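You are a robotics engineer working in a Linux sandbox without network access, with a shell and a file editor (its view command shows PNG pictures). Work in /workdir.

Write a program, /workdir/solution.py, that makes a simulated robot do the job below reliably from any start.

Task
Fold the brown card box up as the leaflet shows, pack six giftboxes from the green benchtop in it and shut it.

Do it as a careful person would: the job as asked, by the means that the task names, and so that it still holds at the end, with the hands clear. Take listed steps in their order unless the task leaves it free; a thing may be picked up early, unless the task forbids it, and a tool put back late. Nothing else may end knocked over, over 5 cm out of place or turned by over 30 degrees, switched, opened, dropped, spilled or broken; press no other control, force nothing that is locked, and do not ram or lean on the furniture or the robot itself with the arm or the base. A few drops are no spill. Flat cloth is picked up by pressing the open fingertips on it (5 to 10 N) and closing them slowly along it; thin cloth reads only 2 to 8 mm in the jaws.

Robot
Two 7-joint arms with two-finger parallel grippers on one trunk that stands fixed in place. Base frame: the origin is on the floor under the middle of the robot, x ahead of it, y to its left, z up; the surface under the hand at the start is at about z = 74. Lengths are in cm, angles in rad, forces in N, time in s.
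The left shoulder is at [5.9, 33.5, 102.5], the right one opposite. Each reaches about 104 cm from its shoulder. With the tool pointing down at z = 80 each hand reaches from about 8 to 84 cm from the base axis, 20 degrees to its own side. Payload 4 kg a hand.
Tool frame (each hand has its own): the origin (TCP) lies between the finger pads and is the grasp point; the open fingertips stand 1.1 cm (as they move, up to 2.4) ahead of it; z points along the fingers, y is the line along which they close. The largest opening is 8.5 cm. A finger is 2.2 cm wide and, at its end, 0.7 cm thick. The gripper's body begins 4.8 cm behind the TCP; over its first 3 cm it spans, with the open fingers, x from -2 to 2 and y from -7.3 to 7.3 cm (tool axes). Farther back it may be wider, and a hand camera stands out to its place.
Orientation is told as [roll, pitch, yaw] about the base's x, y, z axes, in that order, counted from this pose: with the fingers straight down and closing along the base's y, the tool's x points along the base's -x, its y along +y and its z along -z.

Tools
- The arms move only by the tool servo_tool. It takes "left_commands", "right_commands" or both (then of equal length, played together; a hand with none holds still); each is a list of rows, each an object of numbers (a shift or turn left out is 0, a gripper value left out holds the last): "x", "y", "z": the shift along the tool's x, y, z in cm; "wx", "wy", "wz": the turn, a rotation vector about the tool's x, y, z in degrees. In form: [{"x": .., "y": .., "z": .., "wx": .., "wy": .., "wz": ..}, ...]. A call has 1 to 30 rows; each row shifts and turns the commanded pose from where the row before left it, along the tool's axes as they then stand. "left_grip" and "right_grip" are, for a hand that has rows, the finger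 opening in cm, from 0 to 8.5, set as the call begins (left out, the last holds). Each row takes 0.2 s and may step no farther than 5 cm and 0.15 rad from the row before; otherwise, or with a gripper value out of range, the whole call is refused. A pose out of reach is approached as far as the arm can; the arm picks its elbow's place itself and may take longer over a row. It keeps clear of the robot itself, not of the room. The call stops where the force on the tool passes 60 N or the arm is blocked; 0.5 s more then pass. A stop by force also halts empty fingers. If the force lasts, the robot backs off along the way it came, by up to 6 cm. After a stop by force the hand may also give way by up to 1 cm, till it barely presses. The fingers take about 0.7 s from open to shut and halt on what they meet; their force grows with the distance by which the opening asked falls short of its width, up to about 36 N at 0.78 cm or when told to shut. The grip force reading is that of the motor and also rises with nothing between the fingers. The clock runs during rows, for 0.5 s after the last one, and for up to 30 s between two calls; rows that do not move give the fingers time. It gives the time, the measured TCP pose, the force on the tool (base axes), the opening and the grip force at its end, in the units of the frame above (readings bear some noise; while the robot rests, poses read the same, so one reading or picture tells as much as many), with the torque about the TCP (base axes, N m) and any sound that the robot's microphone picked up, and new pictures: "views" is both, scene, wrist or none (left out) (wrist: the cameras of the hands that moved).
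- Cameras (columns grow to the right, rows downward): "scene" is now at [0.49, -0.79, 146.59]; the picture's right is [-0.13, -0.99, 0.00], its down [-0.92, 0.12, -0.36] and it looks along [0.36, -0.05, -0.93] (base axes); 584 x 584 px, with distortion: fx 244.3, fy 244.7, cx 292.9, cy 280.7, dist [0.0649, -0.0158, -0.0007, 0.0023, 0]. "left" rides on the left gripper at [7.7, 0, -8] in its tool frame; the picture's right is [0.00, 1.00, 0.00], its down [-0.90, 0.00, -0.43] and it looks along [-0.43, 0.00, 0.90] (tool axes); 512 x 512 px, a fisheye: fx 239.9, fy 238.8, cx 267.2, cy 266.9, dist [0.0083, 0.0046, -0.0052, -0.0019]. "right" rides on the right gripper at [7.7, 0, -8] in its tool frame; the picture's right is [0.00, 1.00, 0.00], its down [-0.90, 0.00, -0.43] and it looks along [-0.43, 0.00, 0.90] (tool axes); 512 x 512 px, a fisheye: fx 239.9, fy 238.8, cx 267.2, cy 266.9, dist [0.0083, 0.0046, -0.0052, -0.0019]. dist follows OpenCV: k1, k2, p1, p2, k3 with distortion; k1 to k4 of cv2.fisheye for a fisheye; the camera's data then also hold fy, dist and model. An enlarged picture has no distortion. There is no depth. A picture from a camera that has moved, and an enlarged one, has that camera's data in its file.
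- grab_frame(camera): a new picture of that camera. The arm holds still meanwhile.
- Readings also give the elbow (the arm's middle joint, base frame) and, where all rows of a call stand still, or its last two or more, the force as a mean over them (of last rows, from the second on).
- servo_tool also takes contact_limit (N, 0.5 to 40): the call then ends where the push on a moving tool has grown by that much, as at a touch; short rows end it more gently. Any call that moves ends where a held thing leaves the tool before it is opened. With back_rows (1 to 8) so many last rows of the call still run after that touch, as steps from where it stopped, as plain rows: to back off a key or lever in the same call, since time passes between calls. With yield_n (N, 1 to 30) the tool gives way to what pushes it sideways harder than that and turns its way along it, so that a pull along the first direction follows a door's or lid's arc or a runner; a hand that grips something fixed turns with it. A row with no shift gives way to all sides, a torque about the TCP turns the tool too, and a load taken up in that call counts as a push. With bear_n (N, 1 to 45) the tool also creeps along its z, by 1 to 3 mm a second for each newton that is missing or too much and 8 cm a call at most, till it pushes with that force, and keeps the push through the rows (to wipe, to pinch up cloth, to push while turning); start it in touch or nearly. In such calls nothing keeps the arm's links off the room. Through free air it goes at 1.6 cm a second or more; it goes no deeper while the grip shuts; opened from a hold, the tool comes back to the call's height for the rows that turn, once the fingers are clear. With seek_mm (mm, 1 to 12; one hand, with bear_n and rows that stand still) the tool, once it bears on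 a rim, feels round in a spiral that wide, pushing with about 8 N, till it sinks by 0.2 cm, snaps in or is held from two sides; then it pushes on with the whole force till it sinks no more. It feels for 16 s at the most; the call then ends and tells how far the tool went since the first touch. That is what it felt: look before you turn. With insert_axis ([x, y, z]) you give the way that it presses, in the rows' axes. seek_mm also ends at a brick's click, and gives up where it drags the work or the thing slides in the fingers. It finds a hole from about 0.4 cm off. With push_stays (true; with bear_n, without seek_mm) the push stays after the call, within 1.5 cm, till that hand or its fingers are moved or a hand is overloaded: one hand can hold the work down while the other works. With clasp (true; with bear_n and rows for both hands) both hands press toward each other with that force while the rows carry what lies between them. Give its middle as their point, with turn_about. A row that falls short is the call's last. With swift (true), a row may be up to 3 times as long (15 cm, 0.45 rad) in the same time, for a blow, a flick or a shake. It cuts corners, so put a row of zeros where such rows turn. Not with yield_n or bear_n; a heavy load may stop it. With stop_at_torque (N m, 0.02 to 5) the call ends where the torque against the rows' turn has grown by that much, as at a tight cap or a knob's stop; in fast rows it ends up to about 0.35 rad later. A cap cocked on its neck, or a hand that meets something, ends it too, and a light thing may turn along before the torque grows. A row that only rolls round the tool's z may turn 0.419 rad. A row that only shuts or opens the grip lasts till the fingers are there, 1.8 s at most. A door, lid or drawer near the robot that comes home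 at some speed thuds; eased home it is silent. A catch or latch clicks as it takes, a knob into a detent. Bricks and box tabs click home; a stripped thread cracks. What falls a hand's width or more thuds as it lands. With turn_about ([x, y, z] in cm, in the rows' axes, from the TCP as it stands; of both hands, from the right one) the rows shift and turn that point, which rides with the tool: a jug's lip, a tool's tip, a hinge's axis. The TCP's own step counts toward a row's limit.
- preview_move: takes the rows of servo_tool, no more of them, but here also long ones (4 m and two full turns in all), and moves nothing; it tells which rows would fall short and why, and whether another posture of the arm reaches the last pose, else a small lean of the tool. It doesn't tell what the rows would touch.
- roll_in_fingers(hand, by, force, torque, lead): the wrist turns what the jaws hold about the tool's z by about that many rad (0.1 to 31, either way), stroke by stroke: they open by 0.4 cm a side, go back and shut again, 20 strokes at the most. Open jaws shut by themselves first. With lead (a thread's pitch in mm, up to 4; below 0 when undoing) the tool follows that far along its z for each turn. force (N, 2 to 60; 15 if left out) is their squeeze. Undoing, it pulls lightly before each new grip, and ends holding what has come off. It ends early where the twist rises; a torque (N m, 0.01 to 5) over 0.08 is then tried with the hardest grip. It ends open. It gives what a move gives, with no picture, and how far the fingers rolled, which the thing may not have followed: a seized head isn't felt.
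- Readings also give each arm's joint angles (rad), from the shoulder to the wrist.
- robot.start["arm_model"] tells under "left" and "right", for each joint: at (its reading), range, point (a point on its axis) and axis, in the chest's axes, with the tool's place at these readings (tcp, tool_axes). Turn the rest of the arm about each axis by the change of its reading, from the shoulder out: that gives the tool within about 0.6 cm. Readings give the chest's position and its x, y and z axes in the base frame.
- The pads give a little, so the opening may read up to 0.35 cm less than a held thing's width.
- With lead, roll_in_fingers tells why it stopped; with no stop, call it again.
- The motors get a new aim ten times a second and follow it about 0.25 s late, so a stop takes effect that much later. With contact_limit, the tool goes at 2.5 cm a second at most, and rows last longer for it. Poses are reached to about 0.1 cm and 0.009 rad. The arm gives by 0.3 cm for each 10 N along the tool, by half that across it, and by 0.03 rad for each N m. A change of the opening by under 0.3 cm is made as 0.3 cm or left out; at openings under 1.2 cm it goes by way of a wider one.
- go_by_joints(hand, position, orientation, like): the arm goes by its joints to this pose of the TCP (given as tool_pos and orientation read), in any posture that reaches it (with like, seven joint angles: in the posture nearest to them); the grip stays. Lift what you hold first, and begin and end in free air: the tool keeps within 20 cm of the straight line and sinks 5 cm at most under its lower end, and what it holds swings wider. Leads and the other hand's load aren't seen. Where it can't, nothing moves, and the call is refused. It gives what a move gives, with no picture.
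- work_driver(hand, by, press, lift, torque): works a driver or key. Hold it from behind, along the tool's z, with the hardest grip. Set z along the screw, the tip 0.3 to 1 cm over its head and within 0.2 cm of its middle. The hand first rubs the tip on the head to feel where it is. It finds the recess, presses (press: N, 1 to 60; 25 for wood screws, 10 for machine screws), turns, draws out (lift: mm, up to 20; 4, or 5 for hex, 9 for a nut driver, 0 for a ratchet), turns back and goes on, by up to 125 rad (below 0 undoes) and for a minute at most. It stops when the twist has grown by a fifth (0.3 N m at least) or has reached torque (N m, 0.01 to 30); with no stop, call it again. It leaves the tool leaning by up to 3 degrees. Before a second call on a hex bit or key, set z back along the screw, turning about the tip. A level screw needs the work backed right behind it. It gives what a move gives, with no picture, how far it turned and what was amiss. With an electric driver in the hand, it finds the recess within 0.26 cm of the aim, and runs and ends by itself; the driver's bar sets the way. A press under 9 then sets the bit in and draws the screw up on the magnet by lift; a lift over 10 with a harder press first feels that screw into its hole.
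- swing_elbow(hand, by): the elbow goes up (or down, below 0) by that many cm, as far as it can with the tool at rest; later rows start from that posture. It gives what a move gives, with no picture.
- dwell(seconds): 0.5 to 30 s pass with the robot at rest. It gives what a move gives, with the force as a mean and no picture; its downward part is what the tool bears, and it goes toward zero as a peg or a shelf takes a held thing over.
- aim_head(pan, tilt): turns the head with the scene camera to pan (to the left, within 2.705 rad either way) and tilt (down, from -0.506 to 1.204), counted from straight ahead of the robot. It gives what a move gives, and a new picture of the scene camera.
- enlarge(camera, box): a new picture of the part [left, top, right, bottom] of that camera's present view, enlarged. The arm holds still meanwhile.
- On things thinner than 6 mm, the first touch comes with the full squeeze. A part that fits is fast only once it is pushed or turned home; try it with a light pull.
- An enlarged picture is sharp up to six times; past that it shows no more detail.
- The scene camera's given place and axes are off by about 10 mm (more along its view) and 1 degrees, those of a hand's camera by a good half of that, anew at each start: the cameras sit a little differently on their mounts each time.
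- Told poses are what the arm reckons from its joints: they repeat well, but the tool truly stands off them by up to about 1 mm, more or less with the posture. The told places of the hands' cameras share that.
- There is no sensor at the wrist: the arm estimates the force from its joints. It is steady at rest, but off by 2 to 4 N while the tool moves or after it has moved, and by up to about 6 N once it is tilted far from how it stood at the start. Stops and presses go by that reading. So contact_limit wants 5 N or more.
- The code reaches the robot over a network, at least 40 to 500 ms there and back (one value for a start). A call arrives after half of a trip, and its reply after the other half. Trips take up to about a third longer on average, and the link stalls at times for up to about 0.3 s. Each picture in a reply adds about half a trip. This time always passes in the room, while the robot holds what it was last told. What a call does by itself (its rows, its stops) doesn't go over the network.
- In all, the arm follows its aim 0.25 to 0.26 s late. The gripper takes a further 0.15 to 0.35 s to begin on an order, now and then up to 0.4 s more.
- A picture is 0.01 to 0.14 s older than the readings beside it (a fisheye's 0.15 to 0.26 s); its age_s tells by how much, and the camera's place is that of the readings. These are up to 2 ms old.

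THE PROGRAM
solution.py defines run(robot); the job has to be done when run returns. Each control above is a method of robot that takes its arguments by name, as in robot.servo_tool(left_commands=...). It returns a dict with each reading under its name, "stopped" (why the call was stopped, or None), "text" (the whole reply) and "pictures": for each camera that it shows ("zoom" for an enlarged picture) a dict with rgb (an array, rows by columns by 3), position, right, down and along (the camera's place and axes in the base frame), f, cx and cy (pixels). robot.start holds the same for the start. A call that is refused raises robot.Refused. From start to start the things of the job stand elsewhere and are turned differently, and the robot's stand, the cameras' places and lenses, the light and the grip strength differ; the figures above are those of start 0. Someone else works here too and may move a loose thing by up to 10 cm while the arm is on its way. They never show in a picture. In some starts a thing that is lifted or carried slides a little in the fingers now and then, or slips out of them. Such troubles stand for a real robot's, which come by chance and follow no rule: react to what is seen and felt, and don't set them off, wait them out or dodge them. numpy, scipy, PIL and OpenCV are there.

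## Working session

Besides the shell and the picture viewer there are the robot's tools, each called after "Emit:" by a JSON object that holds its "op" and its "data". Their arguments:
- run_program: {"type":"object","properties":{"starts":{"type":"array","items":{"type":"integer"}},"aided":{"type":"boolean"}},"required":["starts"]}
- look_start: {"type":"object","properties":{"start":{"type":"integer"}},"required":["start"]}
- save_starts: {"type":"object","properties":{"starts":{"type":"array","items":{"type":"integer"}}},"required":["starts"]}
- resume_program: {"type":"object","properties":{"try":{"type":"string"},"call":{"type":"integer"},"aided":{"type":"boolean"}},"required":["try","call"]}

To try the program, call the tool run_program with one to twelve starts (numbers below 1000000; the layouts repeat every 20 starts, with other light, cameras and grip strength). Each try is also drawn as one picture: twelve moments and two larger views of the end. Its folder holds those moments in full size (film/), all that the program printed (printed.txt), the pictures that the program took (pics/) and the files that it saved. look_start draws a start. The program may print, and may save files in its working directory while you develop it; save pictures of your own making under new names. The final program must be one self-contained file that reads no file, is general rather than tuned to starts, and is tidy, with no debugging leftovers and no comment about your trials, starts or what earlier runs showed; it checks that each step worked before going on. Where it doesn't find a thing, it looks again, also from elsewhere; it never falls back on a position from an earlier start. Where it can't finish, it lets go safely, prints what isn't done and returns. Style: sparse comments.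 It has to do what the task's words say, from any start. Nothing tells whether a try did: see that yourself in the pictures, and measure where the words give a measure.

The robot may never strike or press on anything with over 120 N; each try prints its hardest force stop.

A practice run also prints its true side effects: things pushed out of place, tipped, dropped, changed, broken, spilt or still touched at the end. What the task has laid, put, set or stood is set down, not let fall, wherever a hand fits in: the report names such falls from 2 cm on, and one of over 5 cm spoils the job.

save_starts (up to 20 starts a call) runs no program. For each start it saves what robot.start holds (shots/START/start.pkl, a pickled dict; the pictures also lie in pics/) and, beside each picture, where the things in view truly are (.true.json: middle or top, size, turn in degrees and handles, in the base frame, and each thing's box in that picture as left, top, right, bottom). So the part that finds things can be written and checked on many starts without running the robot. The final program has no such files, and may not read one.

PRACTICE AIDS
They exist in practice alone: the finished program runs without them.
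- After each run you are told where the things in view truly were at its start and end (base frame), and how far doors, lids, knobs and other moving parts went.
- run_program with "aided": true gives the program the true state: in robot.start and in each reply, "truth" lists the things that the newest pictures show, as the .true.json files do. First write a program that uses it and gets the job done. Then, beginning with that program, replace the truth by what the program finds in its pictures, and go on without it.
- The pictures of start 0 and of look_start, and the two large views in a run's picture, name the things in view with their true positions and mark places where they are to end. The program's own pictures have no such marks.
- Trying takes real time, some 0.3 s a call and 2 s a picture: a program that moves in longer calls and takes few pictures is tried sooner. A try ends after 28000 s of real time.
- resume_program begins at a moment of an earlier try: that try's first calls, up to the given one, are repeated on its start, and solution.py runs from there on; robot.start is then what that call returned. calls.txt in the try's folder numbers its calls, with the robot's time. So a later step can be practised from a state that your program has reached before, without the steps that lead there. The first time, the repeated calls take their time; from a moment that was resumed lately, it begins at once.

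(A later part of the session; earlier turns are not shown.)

Emit:
{"op": "run_program", "data": {"starts": [3,7,39,32,34,29,30,38], "aided": true}}

```text
start 3: the program ran to its end; ended at 346 s after 154 calls; force stops 0; side effects: none; picture: runs/061_start3/film.png
truly, at the start (base frame, cm): brown card box middle [51.9, -7.4, 74.1], turned -101.0 degrees; giftbox middle [49.1, 14.9, 74.8], turned -68.0 degrees; brown card box inside top [52.1, -7.4, 74.3], turned -101.0 degrees; giftbox middle [68.2, 7.6, 74.8], turned -95.0 degrees; giftbox middle [38.8, 15.4, 74.8], turned -97.0 degrees; giftbox middle [61.5, -26.5, 74.8], turned -87.0 degrees; giftbox middle [46.7, -25.7, 74.8], turned -110.0 degrees; giftbox middle [57.7, -32.7, 74.8], turned -94.0 degrees; brown card box left side middle [54.1, 4.5, 74.1], turned to 0.0 degrees (shut 90.0, open 0.0); brown card box left front ear middle [45.0, 6.2, 74.1], turned to 0.0 degrees (shut 90.0, open 0.0); brown card box left back ear middle [63.0, 2.9, 74.1], turned to 0.0 degrees (shut 90.0, open 0.0); brown card box front wall middle [42.9, -5.7, 74.1], turned to -0.0 degrees (shut 90.0, open 0.0); brown card box wall top middle [40.7, -5.3, 74.1], turned to -0.0 degrees (shut 90.0, open 0.0); brown card box back wall middle [60.9, -9.0, 74.1], turned to -0.0 degrees (shut 90.0, open 0.0); brown card box left lid wing middle [71.6, 0.3, 74.1], turned to 0.0 degrees (shut 90.0, open 0.0); brown card box inner wall middle [38.5, -4.9, 74.1], turned to 0.0 degrees (shut 90.0, open 0.0)
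truly, at the end (base frame, cm): brown card box middle [51.1, -7.3, 74.2], turned -100.0 degrees; giftbox middle [49.1, 14.9, 74.8], turned -68.0 degrees; brown card box inside top [51.3, -7.3, 74.3], turned -100.0 degrees; giftbox middle [68.2, 7.6, 74.8], turned -95.0 degrees; giftbox middle [38.8, 15.4, 74.8], turned -97.0 degrees; giftbox middle [61.5, -26.5, 74.8], turned -87.0 degrees; giftbox middle [46.7, -25.7, 74.8], turned -110.0 degrees; giftbox middle [57.7, -32.7, 74.8], turned -94.0 degrees; brown card box right back ear middle [56.5, -16.4, 76.1], turned to 88.1 degrees (shut 90.0, open 0.0); brown card box left back ear middle [59.4, -0.7, 76.1], turned to 86.8 degrees (shut 90.0, open 0.0); brown card box right side middle [49.3, -17.3, 76.1], turned to 88.9 degrees (shut 90.0, open 0.0); brown card box left side middle [52.9, 2.7, 76.1], turned to 89.0 degrees (shut 90.0, open 0.0); brown card box right lid wing middle [66.8, -21.5, 74.2], turned to 0.0 degrees (shut 90.0, open 0.0); brown card box left lid wing middle [70.8, 0.4, 74.2], turned to 0.1 degrees (shut 90.0, open 0.0); brown card box back wall middle [60.1, -8.9, 74.2], turned to 0.0 degrees (shut 90.0, open 0.0); brown card box wall top middle [44.4, -6.1, 78.1], turned to 90.1 degrees (shut 90.0, open 0.0)
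truly, parts that move: brown card box left side turns from 90 (shut) to 0 (open) degrees: 0 at the start, 0 to 149.4 on the way, 89 at the end; brown card box left front ear turns from 90 (shut) to 0 (open) degrees: 0 at the start, -40.6 to 150.9 on the way, 89.5 at the end; brown card box left back ear turns from 90 (shut) to 0 (open) degrees: 0 at the start, -40.6 to 149.8 on the way, 86.8 at the end; brown card box front wall turns from 90 (shut) to 0 (open) degrees: -0 at the start, -0 to 90.6 on the way, 89.2 at the end; brown card box wall top turns from 90 (shut) to 0 (open) degrees: -0 at the start, -0 to 98.1 on the way, 90.1 at the end; brown card box back wall turns from 90 (shut) to 0 (open) degrees: -0 at the start, -0.6 to 1.5 on the way, 0 at the end; brown card box left lid wing turns from 90 (shut) to 0 (open) degrees: 0 at the start, 0 to 0.1 on the way, 0.1 at the end; brown card box inner wall turns from 90 (shut) to 0 (open) degrees: 0 at the start, 0 to 108.6 on the way, 88.9 at the end

start 7: the program ran to its end; ended at 377 s after 157 calls; force stops 0; side effects: none; picture: runs/061_start7/film.png
truly, at the start (base frame, cm): brown card box middle [43.0, 8.8, 74.1], turned -80.0 degrees; giftbox middle [39.7, 29.8, 74.8], turned -84.0 degrees; brown card box inside top [43.2, 8.8, 74.3], turned -80.0 degrees; giftbox middle [34.9, -15.5, 74.8], turned -103.0 degrees; giftbox middle [60.5, -8.2, 74.8], turned -106.0 degrees; giftbox middle [44.5, -21.3, 74.8], turned -107.0 degrees; giftbox middle [48.9, 32.5, 74.8], turned -73.0 degrees; giftbox middle [28.8, 28.6, 74.8], turned -114.0 degrees; brown card box left back ear middle [49.9, 22.2, 74.1], turned to 0.0 degrees (shut 90.0, open 0.0); brown card box left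 lid wing middle [58.8, 22.8, 74.1], turned to 0.0 degrees (shut 90.0, open 0.0); brown card box right back ear middle [53.9, -1.6, 74.1], turned to 0.0 degrees (shut 90.0, open 0.0); brown card box right side middle [45.0, -3.2, 74.1], turned to 0.0 degrees (shut 90.0, open 0.0); brown card box left side middle [41.0, 20.7, 74.1], turned to 0.0 degrees (shut 90.0, open 0.0); yellow earring card middle [53.4, -38.4, 77.5], turned -90.0 degrees; yellow earring card middle [47.6, -38.4, 77.5], turned -90.0 degrees; brown card box right lid wing middle [62.6, 0.8, 74.1], turned to 0.0 degrees (shut 90.0, open 0.0)
truly, at the end (base frame, cm): brown card box middle [42.2, 8.7, 74.2], turned -80.0 degrees; giftbox middle [39.7, 29.8, 74.8], turned -84.0 degrees; brown card box inside top [42.4, 8.7, 74.3], turned -80.0 degrees; giftbox middle [34.9, -15.5, 74.8], turned -103.0 degrees; giftbox middle [60.5, -8.2, 74.8], turned -106.0 degrees; giftbox middle [44.5, -21.3, 74.8], turned -107.0 degrees; giftbox middle [48.9, 32.5, 74.8], turned -73.0 degrees; giftbox middle [28.8, 28.6, 74.8], turned -114.0 degrees; brown card box right back ear middle [50.4, 2.0, 76.1], turned to 86.6 degrees (shut 90.0, open 0.0); brown card box left back ear middle [47.6, 17.7, 76.1], turned to 88.7 degrees (shut 90.0, open 0.0); brown card box right side middle [44.0, -1.4, 76.1], turned to 89.7 degrees (shut 90.0, open 0.0); brown card box left side middle [40.4, 18.7, 76.1], turned to 89.7 degrees (shut 90.0, open 0.0); brown card box right lid wing middle [61.8, 0.8, 74.2], turned to 0.1 degrees (shut 90.0, open 0.0); brown card box left lid wing middle [58.0, 22.7, 74.2], turned to 0.0 degrees (shut 90.0, open 0.0); brown card box back wall middle [51.2, 10.2, 74.2], turned to 0.0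 degrees (shut 90.0, open 0.0); brown card box wall top middle [35.4, 7.5, 78.0], turned to 93.9 degrees (shut 90.0, open 0.0)
truly, parts that move: brown card box left back ear turns from 90 (shut) to 0 (open) degrees: 0 at the start, -41.2 to 153.2 on the way, 88.7 at the end; brown card box left lid wing turns from 90 (shut) to 0 (open) degrees: 0 at the start, 0 to 0 on the way, 0 at the end; brown card box right back ear turns from 90 (shut) to 0 (open) degrees: 0 at the start, -48.7 to 150.7 on the way, 86.6 at the end; brown card box right side turns from 90 (shut) to 0 (open) degrees: 0 at the start, 0 to 151.5 on the way, 89.7 at the end; brown card box left side turns from 90 (shut) to 0 (open) degrees: 0 at the start, 0 to 149.5 on the way, 89.7 at the end; brown card box right lid wing turns from 90 (shut) to 0 (open) degrees: 0 at the start, 0 to 0.1 on the way, 0.1 at the end; brown card box left front ear turns from 90 (shut) to 0 (open) degrees: 0 at the start, -41.3 to 155.1 on the way, 89.5 at the end; brown card box back wall turns from 90 (shut) to 0 (open) degrees: -0 at the start, -0.6 to 2.9 on the way, 0 at the end

start 39: the program ran to its end; ended at 242 s after 112 calls; force stops 0; side effects: none; picture: runs/061_start39/film.png
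truly, at the start (base frame, cm): brown card box middle [35.1, -9.0, 74.1], turned -103.0 degrees; giftbox middle [24.9, 11.6, 74.8], turned -61.0 degrees; brown card box inside top [35.2, -9.1, 74.3], turned -103.0 degrees; giftbox middle [40.9, -28.8, 74.8], turned -102.0 degrees; giftbox middle [33.0, 11.1, 74.8], turned -58.0 degrees; giftbox middle [34.2, -36.1, 74.8], turned -103.0 degrees; giftbox middle [43.6, 10.9, 74.8], turned -55.0 degrees; giftbox middle [26.5, -27.2, 74.8], turned -48.0 degrees; brown card box left back ear middle [46.5, 0.8, 74.1], turned to 0.0 degrees (shut 90.0, open 0.0); brown card box left side middle [37.7, 2.8, 74.1], turned to 0.0 degrees (shut 90.0, open 0.0); yellow earring card middle [48.5, -53.4, 77.5], turned -90.0 degrees; brown card box right lid wing middle [50.2, -23.9, 74.1], turned to 0.0 degrees (shut 90.0, open 0.0); brown card box left lid wing middle [55.0, -2.1, 74.1], turned to 0.0 degrees (shut 90.0, open 0.0); yellow earring card middle [42.7, -53.4, 77.5], turned -90.0 degrees; brown card box right back ear middle [41.2, -22.8, 74.1], turned to 0.0 degrees (shut 90.0, open 0.0); brown card box back wall middle [44.0, -11.0, 74.1], turned to -0.0 degrees (shut 90.0, open 0.0)
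truly, at the end (base frame, cm): brown card box middle [34.4, -8.6, 74.2], turned -103.0 degrees; giftbox middle [24.9, 11.6, 74.8], turned -61.0 degrees; brown card box inside top [34.6, -8.6, 74.3], turned -103.0 degrees; giftbox middle [40.9, -28.8, 74.8], turned -102.0 degrees; giftbox middle [33.0, 11.1, 74.8], turned -58.0 degrees; giftbox middle [34.2, -36.1, 74.8], turned -103.0 degrees; giftbox middle [43.6, 10.9, 74.8], turned -55.0 degrees; giftbox middle [26.5, -27.2, 74.8], turned -48.0 degrees; brown card box left back ear middle [42.9, -2.2, 76.4], turned to 88.8 degrees (shut 90.0, open 0.0); brown card box right back ear middle [39.2, -18.2, 76.4], turned to 88.9 degrees (shut 90.0, open 0.0); brown card box left side middle [36.8, 1.5, 76.1], turned to 82.7 degrees (shut 90.0, open 0.0); brown card box right side middle [32.0, -18.8, 76.1], turned to 81.2 degrees (shut 90.0, open 0.0); brown card box right lid wing middle [49.4, -23.6, 74.2], turned to 0.0 degrees (shut 90.0, open 0.0); brown card box left lid wing middle [54.4, -1.8, 74.2], turned to 0.0 degrees (shut 90.0, open 0.0); brown card box left front ear middle [29.6, 0.7, 76.4], turned to 89.4 degrees (shut 90.0, open 0.0); brown card box right front ear middle [25.9, -14.9, 76.4], turned to 88.4 degrees (shut 90.0, open 0.0)
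truly, parts that move: brown card box left back ear turns from 90 (shut) to 0 (open) degrees: 0 at the start, -48.7 to 152.7 on the way, 88.8 at the end; brown card box left side turns from 90 (shut) to 0 (open) degrees: 0 at the start, 0 to 151.5 on the way, 82.7 at the end; brown card box right lid wing turns from 90 (shut) to 0 (open) degrees: 0 at the start, 0 to 0 on the way, 0 at the end; brown card box left lid wing turns from 90 (shut) to 0 (open) degrees: 0 at the start, 0 to 0 on the way, 0 at the end; brown card box right back ear turns from 90 (shut) to 0 (open) degrees: 0 at the start, -29 to 152.3 on the way, 88.9 at the end; brown card box back wall turns from 90 (shut) to 0 (open) degrees: -0 at the start, -0 to -0 on the way, 0 at the end; brown card box left front ear turns from 90 (shut) to 0 (open) degrees: 0 at the start, -48.8 to 153.4 on the way, 89.4 at the end; brown card box lid turns from 90 (shut) to 0 (open) degrees: 0 at the start, 0 to 0 on the way, 0 at the end

start 32: the program ran to its end; ended at 234 s after 106 calls; force stops 0; side effects: none; picture: runs/061_start32/film.png
truly, at the start (base frame, cm): brown card box middle [50.3, 2.7, 74.1], turned -105.0 degrees; giftbox middle [45.8, 27.0, 74.8], turned -107.0 degrees; brown card box inside top [50.5, 2.7, 74.3], turned -105.0 degrees; giftbox middle [56.3, -20.8, 74.8], turned -85.0 degrees; giftbox middle [54.1, 21.9, 74.8], turned -96.0 degrees; giftbox middle [47.2, -25.0, 74.8], turned -77.0 degrees; giftbox middle [67.4, 23.9, 74.8], turned -66.0 degrees; giftbox middle [38.9, -20.4, 74.8], turned -58.0 degrees; brown card box right back ear middle [55.9, -11.3, 74.1], turned to 0.0 degrees (shut 90.0, open 0.0); brown card box right side middle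 [47.2, -9.0, 74.1], turned to 0.0 degrees (shut 90.0, open 0.0); green earring card middle [51.9, -43.4, 77.5], turned -90.0 degrees; brown card box right lid wing middle [64.8, -12.8, 74.1], turned to 0.0 degrees (shut 90.0, open 0.0); yellow earring card middle [57.7, -43.4, 77.5], turned -90.0 degrees; brown card box right front ear middle [38.2, -6.5, 74.1], turned to 0.0 degrees (shut 90.0, open 0.0); brown card box left front ear middle [44.6, 16.8, 74.1], turned to 0.0 degrees (shut 90.0, open 0.0); yellow earring card middle [63.5, -43.4, 77.5], turned -90.0 degrees
truly, at the end (base frame, cm): brown card box middle [49.5, 2.7, 74.2], turned -105.0 degrees; giftbox middle [45.8, 27.0, 74.8], turned -107.0 degrees; brown card box inside top [49.7, 2.7, 74.3], turned -105.0 degrees; giftbox middle [56.3, -20.8, 74.8], turned -85.0 degrees; giftbox middle [54.1, 21.9, 74.8], turned -96.0 degrees; giftbox middle [47.2, -25.0, 74.8], turned -77.0 degrees; giftbox middle [67.4, 23.9, 74.8], turned -66.0 degrees; giftbox middle [38.9, -20.4, 74.8], turned -58.0 degrees; brown card box left back ear middle [58.2, 8.9, 76.4], turned to 90.5 degrees (shut 90.0, open 0.0); brown card box right back ear middle [53.9, -7.0, 76.4], turned to 89.6 degrees (shut 90.0, open 0.0); brown card box left side middle [52.3, 12.8, 76.1], turned to 80.7 degrees (shut 90.0, open 0.0); brown card box right side middle [46.8, -7.3, 76.1], turned to 82.6 degrees (shut 90.0, open 0.0); brown card box right lid wing middle [63.9, -12.8, 74.2], turned to 0.0 degrees (shut 90.0, open 0.0); brown card box left lid wing middle [69.8, 8.7, 74.2], turned to 0.0 degrees (shut 90.0, open 0.0); brown card box left front ear middle [45.0, 12.3, 76.5], turned to 90.1 degrees (shut 90.0, open 0.0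); brown card box right front ear middle [40.8, -3.2, 76.4], turned to 89.5 degrees (shut 90.0, open 0.0)
truly, parts that move: brown card box right back ear turns from 90 (shut) to 0 (open) degrees: 0 at the start, -49.3 to 154.6 on the way, 89.6 at the end; brown card box right side turns from 90 (shut) to 0 (open) degrees: 0 at the start, 0 to 151.6 on the way, 82.6 at the end; brown card box right lid wing turns from 90 (shut) to 0 (open) degrees: 0 at the start, 0 to 0 on the way, 0 at the end; brown card box right front ear turns from 90 (shut) to 0 (open) degrees: 0 at the start, -49.3 to 153.7 on the way, 89.5 at the end; brown card box left front ear turns from 90 (shut) to 0 (open) degrees: 0 at the start, -27.9 to 154 on the way, 90.1 at the end; brown card box left back ear turns from 90 (shut) to 0 (open) degrees: 0 at the start, -27.9 to 154.2 on the way, 90.5 at the end; brown card box left lid wing turns from 90 (shut) to 0 (open) degrees: 0 at the start, 0 to 0 on the way, 0 at the end; brown card box left side turns from 90 (shut) to 0 (open) degrees: 0 at the start, 0 to 146.3 on the way, 80.7 at the end

start 34: the program ran to its end; ended at 219 s after 106 calls; force stops 0; side effects: none; picture: runs/061_start34/film.png
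truly, at the start (base frame, cm): brown card box middle [53.5, 8.0, 74.1], turned -99.0 degrees; giftbox middle [42.2, -9.6, 74.8], turned -98.0 degrees; brown card box inside top [53.7, 8.0, 74.3], turned -99.0 degrees; giftbox middle [46.6, 27.7, 74.8], turned -105.0 degrees; giftbox middle [64.0, -12.4, 74.8], turned -109.0 degrees; giftbox middle [60.9, 26.4, 74.8], turned -105.0 degrees; giftbox middle [54.0, -13.1, 74.8], turned -102.0 degrees; giftbox middle [41.9, 35.6, 74.8], turned -126.0 degrees; brown card box left front ear middle [46.2, 21.4, 74.1], turned to 0.0 degrees (shut 90.0, open 0.0); brown card box left side middle [55.4, 20.0, 74.1], turned to 0.0 degrees (shut 90.0, open 0.0); brown card box right front ear middle [42.5, -2.5, 74.1], turned to 0.0 degrees (shut 90.0, open 0.0); brown card box right side middle [51.6, -4.0, 74.1], turned to 0.0 degrees (shut 90.0, open 0.0); brown card box front wall middle [44.5, 9.4, 74.1], turned to -0.0 degrees (shut 90.0, open 0.0); brown card box wall top middle [42.2, 9.8, 74.1], turned to -0.0 degrees (shut 90.0, open 0.0); brown card box inner wall middle [40.0, 10.1, 74.1], turned to 0.0 degrees (shut 90.0, open 0.0); brown card box left back ear middle [64.3, 18.6, 74.1], turned to 0.0 degrees (shut 90.0, open 0.0)
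truly, at the end (base frame, cm): brown card box middle [52.6, 7.9, 74.2], turned -99.0 degrees; giftbox middle [42.2, -9.6, 74.8], turned -98.0 degrees; brown card box inside top [52.8, 7.8, 74.3], turned -99.0 degrees; giftbox middle [46.6, 27.7, 74.8], turned -105.0 degrees; giftbox middle [64.0, -12.4, 74.8], turned -109.0 degrees; giftbox middle [60.9, 26.4, 74.8], turned -105.0 degrees; giftbox middle [54.0, -13.1, 74.8], turned -102.0 degrees; giftbox middle [41.9, 35.6, 74.8], turned -126.0 degrees; brown card box left back ear middle [60.7, 15.1, 76.5], turned to 87.3 degrees (shut 90.0, open 0.0); brown card box right back ear middle [58.2, -1.3, 76.4], turned to 88.3 degrees (shut 90.0, open 0.0); brown card box left side middle [54.2, 18.3, 76.1], turned to 79.4 degrees (shut 90.0, open 0.0); brown card box right side middle [51.0, -2.5, 76.1], turned to 80.5 degrees (shut 90.0, open 0.0); brown card box left lid wing middle [72.0, 16.2, 74.2], turned to 0.0 degrees (shut 90.0, open 0.0); brown card box right lid wing middle [68.7, -5.8, 74.2], turned to 0.0 degrees (shut 90.0, open 0.0); brown card box left front ear middle [47.0, 16.9, 76.5], turned to 88.8 degrees (shut 90.0, open 0.0); brown card box right front ear middle [44.6, 0.9, 76.5], turned to 89.1 degrees (shut 90.0, open 0.0)
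truly, parts that move: brown card box left front ear turns from 90 (shut) to 0 (open) degrees: 0 at the start, -34.4 to 153.5 on the way, 88.8 at the end; brown card box left side turns from 90 (shut) to 0 (open) degrees: 0 at the start, 0 to 147.9 on the way, 79.4 at the end; brown card box right front ear turns from 90 (shut) to 0 (open) degrees: 0 at the start, -37.3 to 154 on the way, 89.1 at the end; brown card box right side turns from 90 (shut) to 0 (open) degrees: 0 at the start, 0 to 148.5 on the way, 80.5 at the end; brown card box front wall turns from 90 (shut) to 0 (open) degrees: -0 at the start, -0 to -0 on the way, 0 at the end; brown card box wall top turns from 90 (shut) to 0 (open) degrees: -0 at the start, -0 to -0 on the way, -0 at the end; brown card box inner wall turns from 90 (shut) to 0 (open) degrees: 0 at the start, 0 to 0 on the way, -0 at the end; brown card box left back ear turns from 90 (shut) to 0 (open) degrees: 0 at the start, -34.3 to 150.1 on the way, 87.3 at the end

start 29: the program ran to its end; ended at 345 s after 153 calls; force stops 0; side effects: none; picture: runs/061_start29/film.png
truly, at the start (base frame, cm): brown card box middle [55.6, 6.5, 74.1], turned -94.0 degrees; giftbox middle [68.6, -12.1, 74.8], turned -89.0 degrees; brown card box inside top [55.8, 6.5, 74.3], turned -94.0 degrees; giftbox middle [53.2, 30.7, 74.8], turned -97.0 degrees; giftbox middle [38.5, 25.6, 74.8], turned -114.0 degrees; giftbox middle [43.2, -17.2, 74.8], turned -99.0 degrees; giftbox middle [55.2, -16.3, 74.8], turned -98.0 degrees; giftbox middle [65.4, 30.1, 74.8], turned -76.0 degrees; brown card box left side middle [56.4, 18.6, 74.1], turned to 0.0 degrees (shut 90.0, open 0.0); brown card box left front ear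 middle [47.2, 19.2, 74.1], turned to 0.0 degrees (shut 90.0, open 0.0); brown card box left back ear middle [65.4, 18.0, 74.1], turned to 0.0 degrees (shut 90.0, open 0.0); brown card box right front ear middle [45.6, -4.9, 74.1], turned to 0.0 degrees (shut 90.0, open 0.0); brown card box right side middle [54.8, -5.6, 74.1], turned to 0.0 degrees (shut 90.0, open 0.0); brown card box left lid wing middle [74.3, 16.5, 74.1], turned to 0.0 degrees (shut 90.0, open 0.0); brown card box front wall middle [46.5, 7.1, 74.1], turned to -0.0 degrees (shut 90.0, open 0.0); brown card box wall top middle [44.2, 7.3, 74.1], turned to -0.0 degrees (shut 90.0, open 0.0)
truly, at the end (base frame, cm): brown card box middle [54.5, 6.1, 74.1], turned -94.0 degrees; giftbox middle [68.6, -12.1, 74.8], turned -89.0 degrees; brown card box inside top [54.7, 6.1, 74.3], turned -94.0 degrees; giftbox middle [53.2, 30.7, 74.8], turned -97.0 degrees; giftbox middle [38.5, 25.6, 74.8], turned -114.0 degrees; giftbox middle [43.2, -17.2, 74.8], turned -99.0 degrees; giftbox middle [55.2, -16.3, 74.8], turned -98.0 degrees; giftbox middle [65.4, 30.1, 74.8], turned -76.0 degrees; brown card box right back ear middle [61.0, -2.3, 76.1], turned to 86.3 degrees (shut 90.0, open 0.0); brown card box left back ear middle [61.9, 13.6, 76.1], turned to 87.3 degrees (shut 90.0, open 0.0); brown card box right side middle [53.9, -4.1, 76.1], turned to 89.1 degrees (shut 90.0, open 0.0); brown card box left side middle [55.2, 16.3, 76.1], turned to 89.1 degrees (shut 90.0, open 0.0); brown card box right lid wing middle [71.8, -6.1, 74.2], turned to 0.0 degrees (shut 90.0, open 0.0); brown card box left lid wing middle [73.2, 16.1, 74.2], turned to 0.0 degrees (shut 90.0, open 0.0); brown card box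 back wall middle [63.6, 5.5, 74.2], turned to 0.0 degrees (shut 90.0, open 0.0); brown card box wall top middle [47.7, 6.5, 78.1], turned to 90.4 degrees (shut 90.0, open 0.0)
truly, parts that move: brown card box left side turns from 90 (shut) to 0 (open) degrees: 0 at the start, 0 to 146.4 on the way, 89.1 at the end; brown card box left front ear turns from 90 (shut) to 0 (open) degrees: 0 at the start, -28.1 to 151.9 on the way, 89.5 at the end; brown card box left back ear turns from 90 (shut) to 0 (open) degrees: 0 at the start, -28.1 to 149.4 on the way, 87.3 at the end; brown card box right front ear turns from 90 (shut) to 0 (open) degrees: 0 at the start, -34.8 to 154.2 on the way, 89.5 at the end; brown card box right side turns from 90 (shut) to 0 (open) degrees: 0 at the start, 0 to 148 on the way, 89.1 at the end; brown card box left lid wing turns from 90 (shut) to 0 (open) degrees: 0 at the start, 0 to 0 on the way, 0 at the end; brown card box front wall turns from 90 (shut) to 0 (open) degrees: -0 at the start, -0 to 90.8 on the way, 89.2 at the end; brown card box wall top turns from 90 (shut) to 0 (open) degrees: -0 at the start, -0 to 98.2 on the way, 90.4 at the end

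start 30: the program ran to its end; ended at 254 s after 108 calls; force stops 0; side effects: none; picture: runs/061_start30/film.png
truly, at the start (base frame, cm): brown card box middle [35.6, -7.8, 74.1], turned -80.0 degrees; giftbox middle [55.7, 16.6, 74.8], turned -110.0 degrees; brown card box inside top [35.8, -7.8, 74.3], turned -80.0 degrees; giftbox middle [36.1, 17.5, 74.8], turned -108.0 degrees; giftbox middle [46.0, -29.6, 74.8], turned -122.0 degrees; giftbox middle [24.4, 9.0, 74.8], turned -95.0 degrees; giftbox middle [37.5, -28.8, 74.8], turned -106.0 degrees; giftbox middle [29.2, -29.6, 74.8], turned -102.0 degrees; brown card box left back ear middle [42.3, 5.7, 74.1], turned to 0.0 degrees (shut 90.0, open 0.0); brown card box left lid wing middle [51.3, 6.4, 74.1], turned to 0.0 degrees (shut 90.0, open 0.0); brown card box right back ear middle [46.7, -18.0, 74.1], turned to 0.0 degrees (shut 90.0, open 0.0); brown card box right side middle [37.8, -19.7, 74.1], turned to 0.0 degrees (shut 90.0, open 0.0); brown card box left side middle [33.4, 4.1, 74.1], turned to 0.0 degrees (shut 90.0, open 0.0); brown card box right lid wing middle [55.3, -15.5, 74.1], turned to 0.0 degrees (shut 90.0, open 0.0); yellow earring card middle [48.5, -48.4, 77.5], turned -90.0 degrees; yellow earring card middle [42.7, -48.4, 77.5], turned -90.0 degrees
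truly, at the end (base frame, cm): brown card box middle [35.0, -7.8, 74.2], turned -80.0 degrees; giftbox middle [55.7, 16.6, 74.8], turned -110.0 degrees; brown card box inside top [35.2, -7.7, 74.3], turned -80.0 degrees; giftbox middle [36.1, 17.5, 74.8], turned -108.0 degrees; giftbox middle [46.0, -29.6, 74.8], turned -122.0 degrees; giftbox middle [24.4, 9.0, 74.8], turned -95.0 degrees; giftbox middle [37.5, -28.8, 74.8], turned -106.0 degrees; giftbox middle [29.2, -29.6, 74.8], turned -102.0 degrees; brown card box left back ear middle [40.3, 1.5, 76.4], turned to 89.2 degrees (shut 90.0, open 0.0); brown card box right back ear middle [43.2, -14.5, 76.3], turned to 88.8 degrees (shut 90.0, open 0.0); brown card box left side middle [33.2, 2.5, 76.1], turned to 81.4 degrees (shut 90.0, open 0.0); brown card box right side middle [36.9, -17.9, 76.1], turned to 85.4 degrees (shut 90.0, open 0.0); brown card box right lid wing middle [54.7, -15.6, 74.2], turned to 0.0 degrees (shut 90.0, open 0.0); brown card box left front ear middle [26.9, -1.1, 76.4], turned to 90.1 degrees (shut 90.0, open 0.0); brown card box left lid wing middle [50.7, 6.4, 74.2], turned to 0.0 degrees (shut 90.0, open 0.0); brown card box right front ear middle [29.7, -16.8, 76.3], turned to 88.9 degrees (shut 90.0, open 0.0)
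truly, parts that move: brown card box left back ear turns from 90 (shut) to 0 (open) degrees: 0 at the start, -41.4 to 153.4 on the way, 89.2 at the end; brown card box left lid wing turns from 90 (shut) to 0 (open) degrees: 0 at the start, 0 to 0 on the way, 0 at the end; brown card box right back ear turns from 90 (shut) to 0 (open) degrees: 0 at the start, -49.4 to 152.1 on the way, 88.8 at the end; brown card box right side turns from 90 (shut) to 0 (open) degrees: 0 at the start, 0 to 151.6 on the way, 85.4 at the end; brown card box left side turns from 90 (shut) to 0 (open) degrees: 0 at the start, 0 to 149.5 on the way, 81.4 at the end; brown card box right lid wing turns from 90 (shut) to 0 (open) degrees: 0 at the start, 0 to 0 on the way, 0 at the end; brown card box back wall turns from 90 (shut) to 0 (open) degrees: -0 at the start, -0 to -0 on the way, 0 at the end; brown card box lid turns from 90 (shut) to 0 (open) degrees: 0 at the start, 0 to 0 on the way, -0 at the end

start 38: the program ran to its end; ended at 239 s after 108 calls; force stops 0; side effects: none; picture: runs/061_start38/film.png
truly, at the start (base frame, cm): brown card box middle [47.1, -13.1, 74.1], turned -63.0 degrees; giftbox middle [44.7, 10.0, 74.8], turned -57.0 degrees; brown card box inside top [47.2, -13.1, 74.3], turned -63.0 degrees; giftbox middle [68.7, -21.1, 74.8], turned -71.0 degrees; giftbox middle [53.4, 14.2, 74.8], turned -87.0 degrees; giftbox middle [35.4, 4.9, 74.8], turned -74.0 degrees; giftbox middle [44.7, -34.4, 74.8], turned -89.0 degrees; giftbox middle [33.9, -34.0, 74.8], turned -116.0 degrees; brown card box left side middle [41.6, -2.3, 74.1], turned to 0.0 degrees (shut 90.0, open 0.0); brown card box left front ear middle [33.3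, -6.6, 74.1], turned to 0.0 degrees (shut 90.0, open 0.0); brown card box left back ear middle [49.6, 1.7, 74.1], turned to 0.0 degrees (shut 90.0, open 0.0); brown card box right front ear middle [44.3, -28.1, 74.1], turned to 0.0 degrees (shut 90.0, open 0.0); brown card box right side middle [52.5, -23.9, 74.1], turned to 0.0 degrees (shut 90.0, open 0.0); brown card box front wall middle [38.9, -17.3, 74.1], turned to -0.0 degrees (shut 90.0, open 0.0); brown card box wall top middle [36.9, -18.3, 74.1], turned to -0.0 degrees (shut 90.0, open 0.0); brown card box inner wall middle [34.9, -19.3, 74.1], turned to 0.0 degrees (shut 90.0, open 0.0)
truly, at the end (base frame, cm): brown card box middle [46.4, -12.7, 74.2], turned -63.0 degrees; giftbox middle [44.7, 10.0, 74.8], turned -57.0 degrees; brown card box inside top [46.5, -12.7, 74.3], turned -63.0 degrees; giftbox middle [68.7, -21.1, 74.8], turned -71.0 degrees; giftbox middle [53.4, 14.2, 74.8], turned -87.0 degrees; giftbox middle [35.4, 4.9, 74.8], turned -74.0 degrees; giftbox middle [44.7, -34.4, 74.8], turned -89.0 degrees; giftbox middle [33.9, -34.0, 74.8], turned -116.0 degrees; brown card box left back ear middle [48.8, -2.3, 76.4], turned to 90.0 degrees (shut 90.0, open 0.0); brown card box right back ear middle [56.3, -17.0, 76.4], turned to 86.7 degrees (shut 90.0, open 0.0); brown card box left side middle [41.7, -3.4, 76.1], turned to 82.0 degrees (shut 90.0, open 0.0); brown card box right side middle [51.0, -22.1, 76.1], turned to 81.6 degrees (shut 90.0, open 0.0); brown card box right lid wing middle [67.4, -14.7, 74.2], turned to 0.0 degrees (shut 90.0, open 0.0); brown card box left front ear middle [36.7, -8.6, 76.4], turned to 91.4 degrees (shut 90.0, open 0.0); brown card box left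 lid wing middle [57.5, 5.3, 74.2], turned to 0.0 degrees (shut 90.0, open 0.0); brown card box right front ear middle [43.8, -23.0, 76.4], turned to 89.3 degrees (shut 90.0, open 0.0)
truly, parts that move: brown card box left side turns from 90 (shut) to 0 (open) degrees: 0 at the start, 0 to 149.5 on the way, 82 at the end; brown card box left front ear turns from 90 (shut) to 0 (open) degrees: 0 at the start, -41.4 to 156.7 on the way, 91.4 at the end; brown card box left back ear turns from 90 (shut) to 0 (open) degrees: 0 at the start, -41.3 to 153.9 on the way, 90 at the end; brown card box right front ear turns from 90 (shut) to 0 (open) degrees: 0 at the start, -42 to 153.4 on the way, 89.3 at the end; brown card box right side turns from 90 (shut) to 0 (open) degrees: 0 at the start, 0 to 149.7 on the way, 81.6 at the end; brown card box front wall turns from 90 (shut) to 0 (open) degrees: -0 at the start, -0 to -0 on the way, 0 at the end; brown card box wall top turns from 90 (shut) to 0 (open) degrees: -0 at the start, -0 to -0 on the way, -0 at the end; brown card box inner wall turns from 90 (shut) to 0 (open) degrees: 0 at the start, 0 to 0 on the way, -0 at the end
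```

```bash
cd /workdir; grep -h CRASH runs/061_*/log.txt | cut -c1-260 | sort | uniq -c; grep -n "sys._getframe(1).f_code.co_name; bad" -A2 src/dbg.py | cut -c1-200
```

```text
      5 !CRASH ['ensure:1268', 'lift_front:886', 'tilt:870', 'plan_tilt:849', 'd_choose:1362', 'fmt:1300', '<genexpr>:1300'] TypeError('unsupported format string passed to list.__format__')
      3 !CRASH ['ensure:1268', 'raise_back:988', 'tilt:870', 'plan_tilt:849', 'd_choose:1362', 'fmt:1300', '<genexpr>:1300'] TypeError('unsupported format string passed to list.__format__')
70:    who = sys._getframe(1).f_code.co_name; bad = 'fall short' in s.robot.last['text']
71-    if o is not options[0] or m < 4 or bad: log(f'{"!" if m < 1 or k or bad else " "}  {who} {fmt(o, 1)} room {m:.1f} rank {k}', s.robot.last['text'][:130] if bad else '')
72-    return o
```

```bash
cd /workdir; cat src/dbg.py; wc -l src/*.py
```

```text
# ---- development hooks ----
import pickle, sys, traceback, time
def log(*a):
    with open('log.txt', 'a') as f:
        f.write(' '.join(map(str, a)) + '\n')
def fmt(a, n=2):
    return '(' + ' '.join(f'{x:.{n}f}' for x in a) + ')'
TRUE, SEEN, TGIFTS = {}, {}, {}
class Spy:
    def __init__(s, robot):
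        s.__dict__.update(robot=robot, n=0, start=robot.start, Refused=robot.Refused, last=robot.start)
        read_truth(robot.start)
    def __getattr__(s, name):
        def call(**kw):
            s.n += 1
            s.last = getattr(s.robot, name)(**kw)
            read_truth(s.last)
            return s.last
        return call
def read_truth(r):
    for t in r.get('truth', []):
        if t['name'] == 'brown card box':
            a = t['tilt']; yaw = t['yaw'] + 90; k = BASE_U * (1 - cs(a)[0])
            SEEN.update(x=t['centre'][0] - k * cs(yaw)[0], y=t['centre'][1] - k * cs(yaw)[1], yaw=yaw, tilt=a)
        elif 'now' in t:
            SEEN[t['name'][15:]] = t['now']
        elif t['name'] == 'giftbox':
            TGIFTS[tuple(t['centre'])] = t
    TRUE.update(SEEN)
GROUPS = (('T', ['tilt']), ('S', ['left side', 'right side']), ('EF', ['left front ear', 'right front ear']), ('EB', ['left back ear', 'right back ear']),
          ('F', ['front wall', 'wall top', 'inner wall']), ('B', ['back wall', 'lid', 'lid flap']), ('W', ['left lid wing', 'right lid wing']))
def show(seen):
    return ' '.join(tag + ':' + '/'.join(f'{seen[n]:.0f}' if n in seen else '?' for n in names) for tag, names in GROUPS if any(abs(seen.get(n, 0)) > 0.5 for n in names))
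def caller(skip):
    f = sys._getframe(2)
    while f.f_code.co_name in skip: f = f.f_back
    return f
_grab, _track, _find, _calib = Eyes.grab, Eyes.track, Eyes.find_gifts, Eyes.calibrate
def d_grab(e):
    SEEN.clear(); TGIFTS.clear(); return _grab(e)
def d_track(e, free=(), wide=False, sprung=()):
    before = dict(e.box); t0 = time.time(); ok = _track(e, free, wide, sprung); b = e.box; who = caller(()).f_code.co_name
    pickle.dump(dict(before=before, box=dict(b), seen=dict(SEEN), true=dict(TRUE), gifts=list(TGIFTS.values()), free=free, known=e.gifts, width={h: JOB.arms.width(h) for h in BOTH}), open(f'v{e.robot.n:03d}.pkl', 'wb'))
    o = f'[{e.robot.n}] {who} sh{overlap(e.shots, b, box_slabs)[1]:.2f}'; bad = not ok
    if apart(b, before, 0.2) > 0.7 and not wide: o += f" MOVED{fmt((vec(b['x'] - before['x'], b['y'] - before['y'], 0) @ rot(Z, b['yaw']))[:2], 1)}{b['yaw'] - before['yaw']:+.0f}"
    if 'x' in SEEN:
        d = vec(b['x'] - SEEN['x'], b['y'] - SEEN['y'], 0) @ rot(Z, b['yaw']); dy = b['yaw'] - SEEN['yaw']
        o += f' err{fmt(d[:2], 1)}{dy:+.1f}'; bad |= who != 'survey' and (np.abs(d).max() > 0.32 or abs(dy) > 1.5)
    o += ''.join(f" {n}={b[n]:.0f}" + (f"({SEEN[n]:.0f})" if n in SEEN else '') for n in free)
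    bad |= any(abs(b[n] - SEEN.get(n, b[n])) > 6 for n in free)
    log(('!' if bad else ' ') + o, '|' if free else '', show(SEEN) if free else '', '' if ok else 'LOST')
    return ok
def d_find(e, shots):
    seen = _find(e, shots); bad = []
    for g in seen if TGIFTS and caller(()).f_code.co_name != 'survey' else []:
        p = min(TGIFTS, key=lambda p: np.hypot(p[0] - g['x'], p[1] - g['y'])); d = np.hypot(p[0] - g['x'], p[1] - g['y'])
        if d > 1: bad.append(f"{d:.1f}@{fmt(JOB.place(g), 0)}")
    if bad or len(e.gifts) != 6: log(f'{"!" if bad else " "}[{e.robot.n}] gifts seen {len(seen)} known {len(e.gifts)} true {len(TGIFTS)}', *bad)
    return seen
def d_calib(e, shots, **spread):
    z = e.box['z']; ok = _calib(e, shots, **spread)
    log(f" calib {'' if ok else 'FAILED '}z {z:.2f}>{e.box['z']:.2f}", fmt([overlap([s], e.box, box_slabs)[1] for s in shots]) if spread else ''); return ok
Eyes.grab, Eyes.track, Eyes.find_gifts, Eyes.calibrate = d_grab, d_track, d_find, d_calib
_choose, _play, _retreat, _pack_one, _fit_gift = Arms.choose, Arms.play, Job.retreat, Job.pack_one, fit_gift
def d_choose(s, options, paths):
    o = _choose(s, options, paths); k = s.rank(options, paths).index(o)
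    m = min(s.margin(h, *p) for h, path in paths(*o).items() for p in path)
    who = sys._getframe(1).f_code.co_name; bad = 'fall short' in s.robot.last['text']
    if o is not options[0] or m < 4 or bad: log(f'{"!" if m < 1 or k or bad else " "}  {who} {fmt(o, 1)} room {m:.1f} rank {k}', s.robot.last['text'][:130] if bad else '')
    return o
_untwist = Arms.untwist
def d_untwist(s, h):
    q = s.reply[NAME[h] + '_joint angles'][5:]; _untwist(s, h); r = s.reply[NAME[h] + '_joint angles'][5:]
    if min(q) < 0: log(f'{"!" if min(r) < 0 else " "}  [{s.robot.n}] untwist {h} {q} > {r}')
Arms.untwist = d_untwist
def d_play(s, paths, grip=None, step=4.0, **kw):
    f = caller(('move', 'press', 'play', '_play')) if 0 else sys._getframe(1)
    while f.f_code.co_name in ('move', 'press', 'x_play'): f = f.f_back
    try:
        _play(s, paths, grip, step, **kw)
    finally:
        with open('moves.txt', 'a') as o:
            o.write(f'[{s.robot.n}] {f.f_code.co_name}:{f.f_lineno} ' + ' | '.join(f"{NAME[h][0]} {fmt(s.pose(h)[0])} d{fmt(s.pose(h, True)[0] - s.pose(h)[0], 1)} F{fmt(s.force(h), 0)} w{s.width(h):.2f} s{swivel(s, h):.0f} q{fmt(np.degrees(s.reply[NAME[h] + '_joint angles'])[4:], 0)}" for h in paths) + ' ' + str(s.reply.get('heard', '')) + '\n')
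        extra = [l for l in s.reply['text'].split('\n') if not l.startswith(('left_', 'right_', 'chest', 'head', 't:', 'stops so far')) and 'joints allow a turn' not in l]
        if extra and not (f.f_code.co_name == 'set_down' and 'as was asked' in extra[0]):
            log(f'{" " if "click" in extra[0] else "!"}  [{s.robot.n}] {f.f_code.co_name}:{f.f_lineno}', ' '.join(extra)[:200])
def swivel(s, h):
    p, R = s.tool(h); out = p - 31 * R[:, 2] - s.shoulder[h]; out /= np.linalg.norm(out)
    up = Z - out * out[2]; up /= np.linalg.norm(up); e = vec(*s.reply[NAME[h] + '_elbow']) - s.shoulder[h]
    return -h * np.degrees(np.arctan2(e @ np.cross(out, up), e @ up))
def d_retreat(j):
    if sys.exc_info()[1]: log('!RETREAT', [f'{f.name}:{f.lineno}' for f in traceback.extract_tb(sys.exc_info()[2]) if f.name not in ('move', 'd_play', 'play', 'check', 'ensure', 'd_pack_one')][-3:], str(sys.exc_info()[1])[:60])
    _retreat(j)
def d_pack_one(j, g):
    r = j.plan_grasp(g); log(f'{"!" if r[0] < 0.3 or g["pitch"] or j.inside(g) else " "}  [{j.arms.robot.n}] gift {fmt(j.place(g), 0)} p{g["pitch"]} z{g["z"] - j.box["z"]:.1f} room {r[0]:.1f} slot {r[2]}'); _pack_one(j, g)
def fit_gift(shots, box, gift, others=(), **spread):
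    out = _fit_gift(shots, box, gift, others, **spread)
    if spread:
        g = out[0]; t = min(TGIFTS, key=lambda p: abs(p[2] - g['z'] - 0.8) + np.hypot(p[0] - g['x'], p[1] - g['y']), default=None)
        loc = lambda x, y, z: fmt((vec(x - gift['x'], y - gift['y'], z - gift['z']) @ rot(Z, box['yaw'])), 1)
        log(f"   held {loc(g['x'], g['y'], g['z'])} p{g['pitch']:.0f} {out[1]:.2f}/{out[2]:.2f}", f"true {loc(t[0], t[1], t[2] - 0.8)} t{TGIFTS[t].get('tilt')}" if t else '')
    return out
Arms.choose, Arms.play, Job.retreat, Job.pack_one = d_choose, d_play, d_retreat, d_pack_one
def run(robot):
    global JOB
    if RESUME: robot.start['pictures'] = {n: dict(rgb=np.full((8, 8, 3), 99), cx=0, cy=0, f=1, right=X, down=Y, along=Z) for n in ('left', 'right')}
    JOB = Job(Spy(robot)); t0 = time.time()
    try:
        steps = list(JOB.steps())
        if RESUME:
            st = pickle.loads(RESUME)
            JOB.eyes.box.update(st['box']); JOB.eyes.gifts = [{'pitch': 0, **g} for g in st['gifts']]; JOB.__dict__.update(st['job']); JOB.arms.__dict__.update(st['arms'])
            TRUE.update(st['true']); JOB.arms.robot.n = st['call']; JOB.set_frame()
        for i in STEPS or range(len(steps)):
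            log(f'-- step {i} at call {JOB.arms.robot.n}')
            pickle.dump(dict(box=JOB.box, gifts=JOB.eyes.gifts, job={k: v for k, v in JOB.__dict__.items() if k not in ('arms', 'eyes', 'box')}, true=TRUE, call=JOB.arms.robot.n,
                             arms={k: getattr(JOB.arms, k) for k in ('command', 'grip', 'origin', 'axes')}), open(f'state{i}.pkl', 'wb'))
            JOB.ensure(*steps[i][1:])
        log(f'!DONE {JOB.arms.robot.n} calls {time.time() - t0:.0f}s', show(TRUE))
    except Exception:
        log('!CRASH', [f'{f.name}:{f.lineno}' for f in traceback.extract_tb(sys.exc_info()[2])][1:], repr(sys.exc_info()[1]))
        JOB.arms.robot.grab_frame(camera='scene')
STEPS = RESUME = None
def peek(tag=''):
    JOB.eyes.grab(); log('!  peek', tag, show(SEEN))
  223 src/a_base.py
  393 src/b_eyes.py
  675 src/c_job.py
  127 src/dbg.py
    7 src/res.py
    3 src/x_curl.py
   14 src/x_drop.py
   24 src/x_exp.py
   17 src/x_lift.py
   21 src/x_peek.py
    3 src/x_res.py
 1507 total
```

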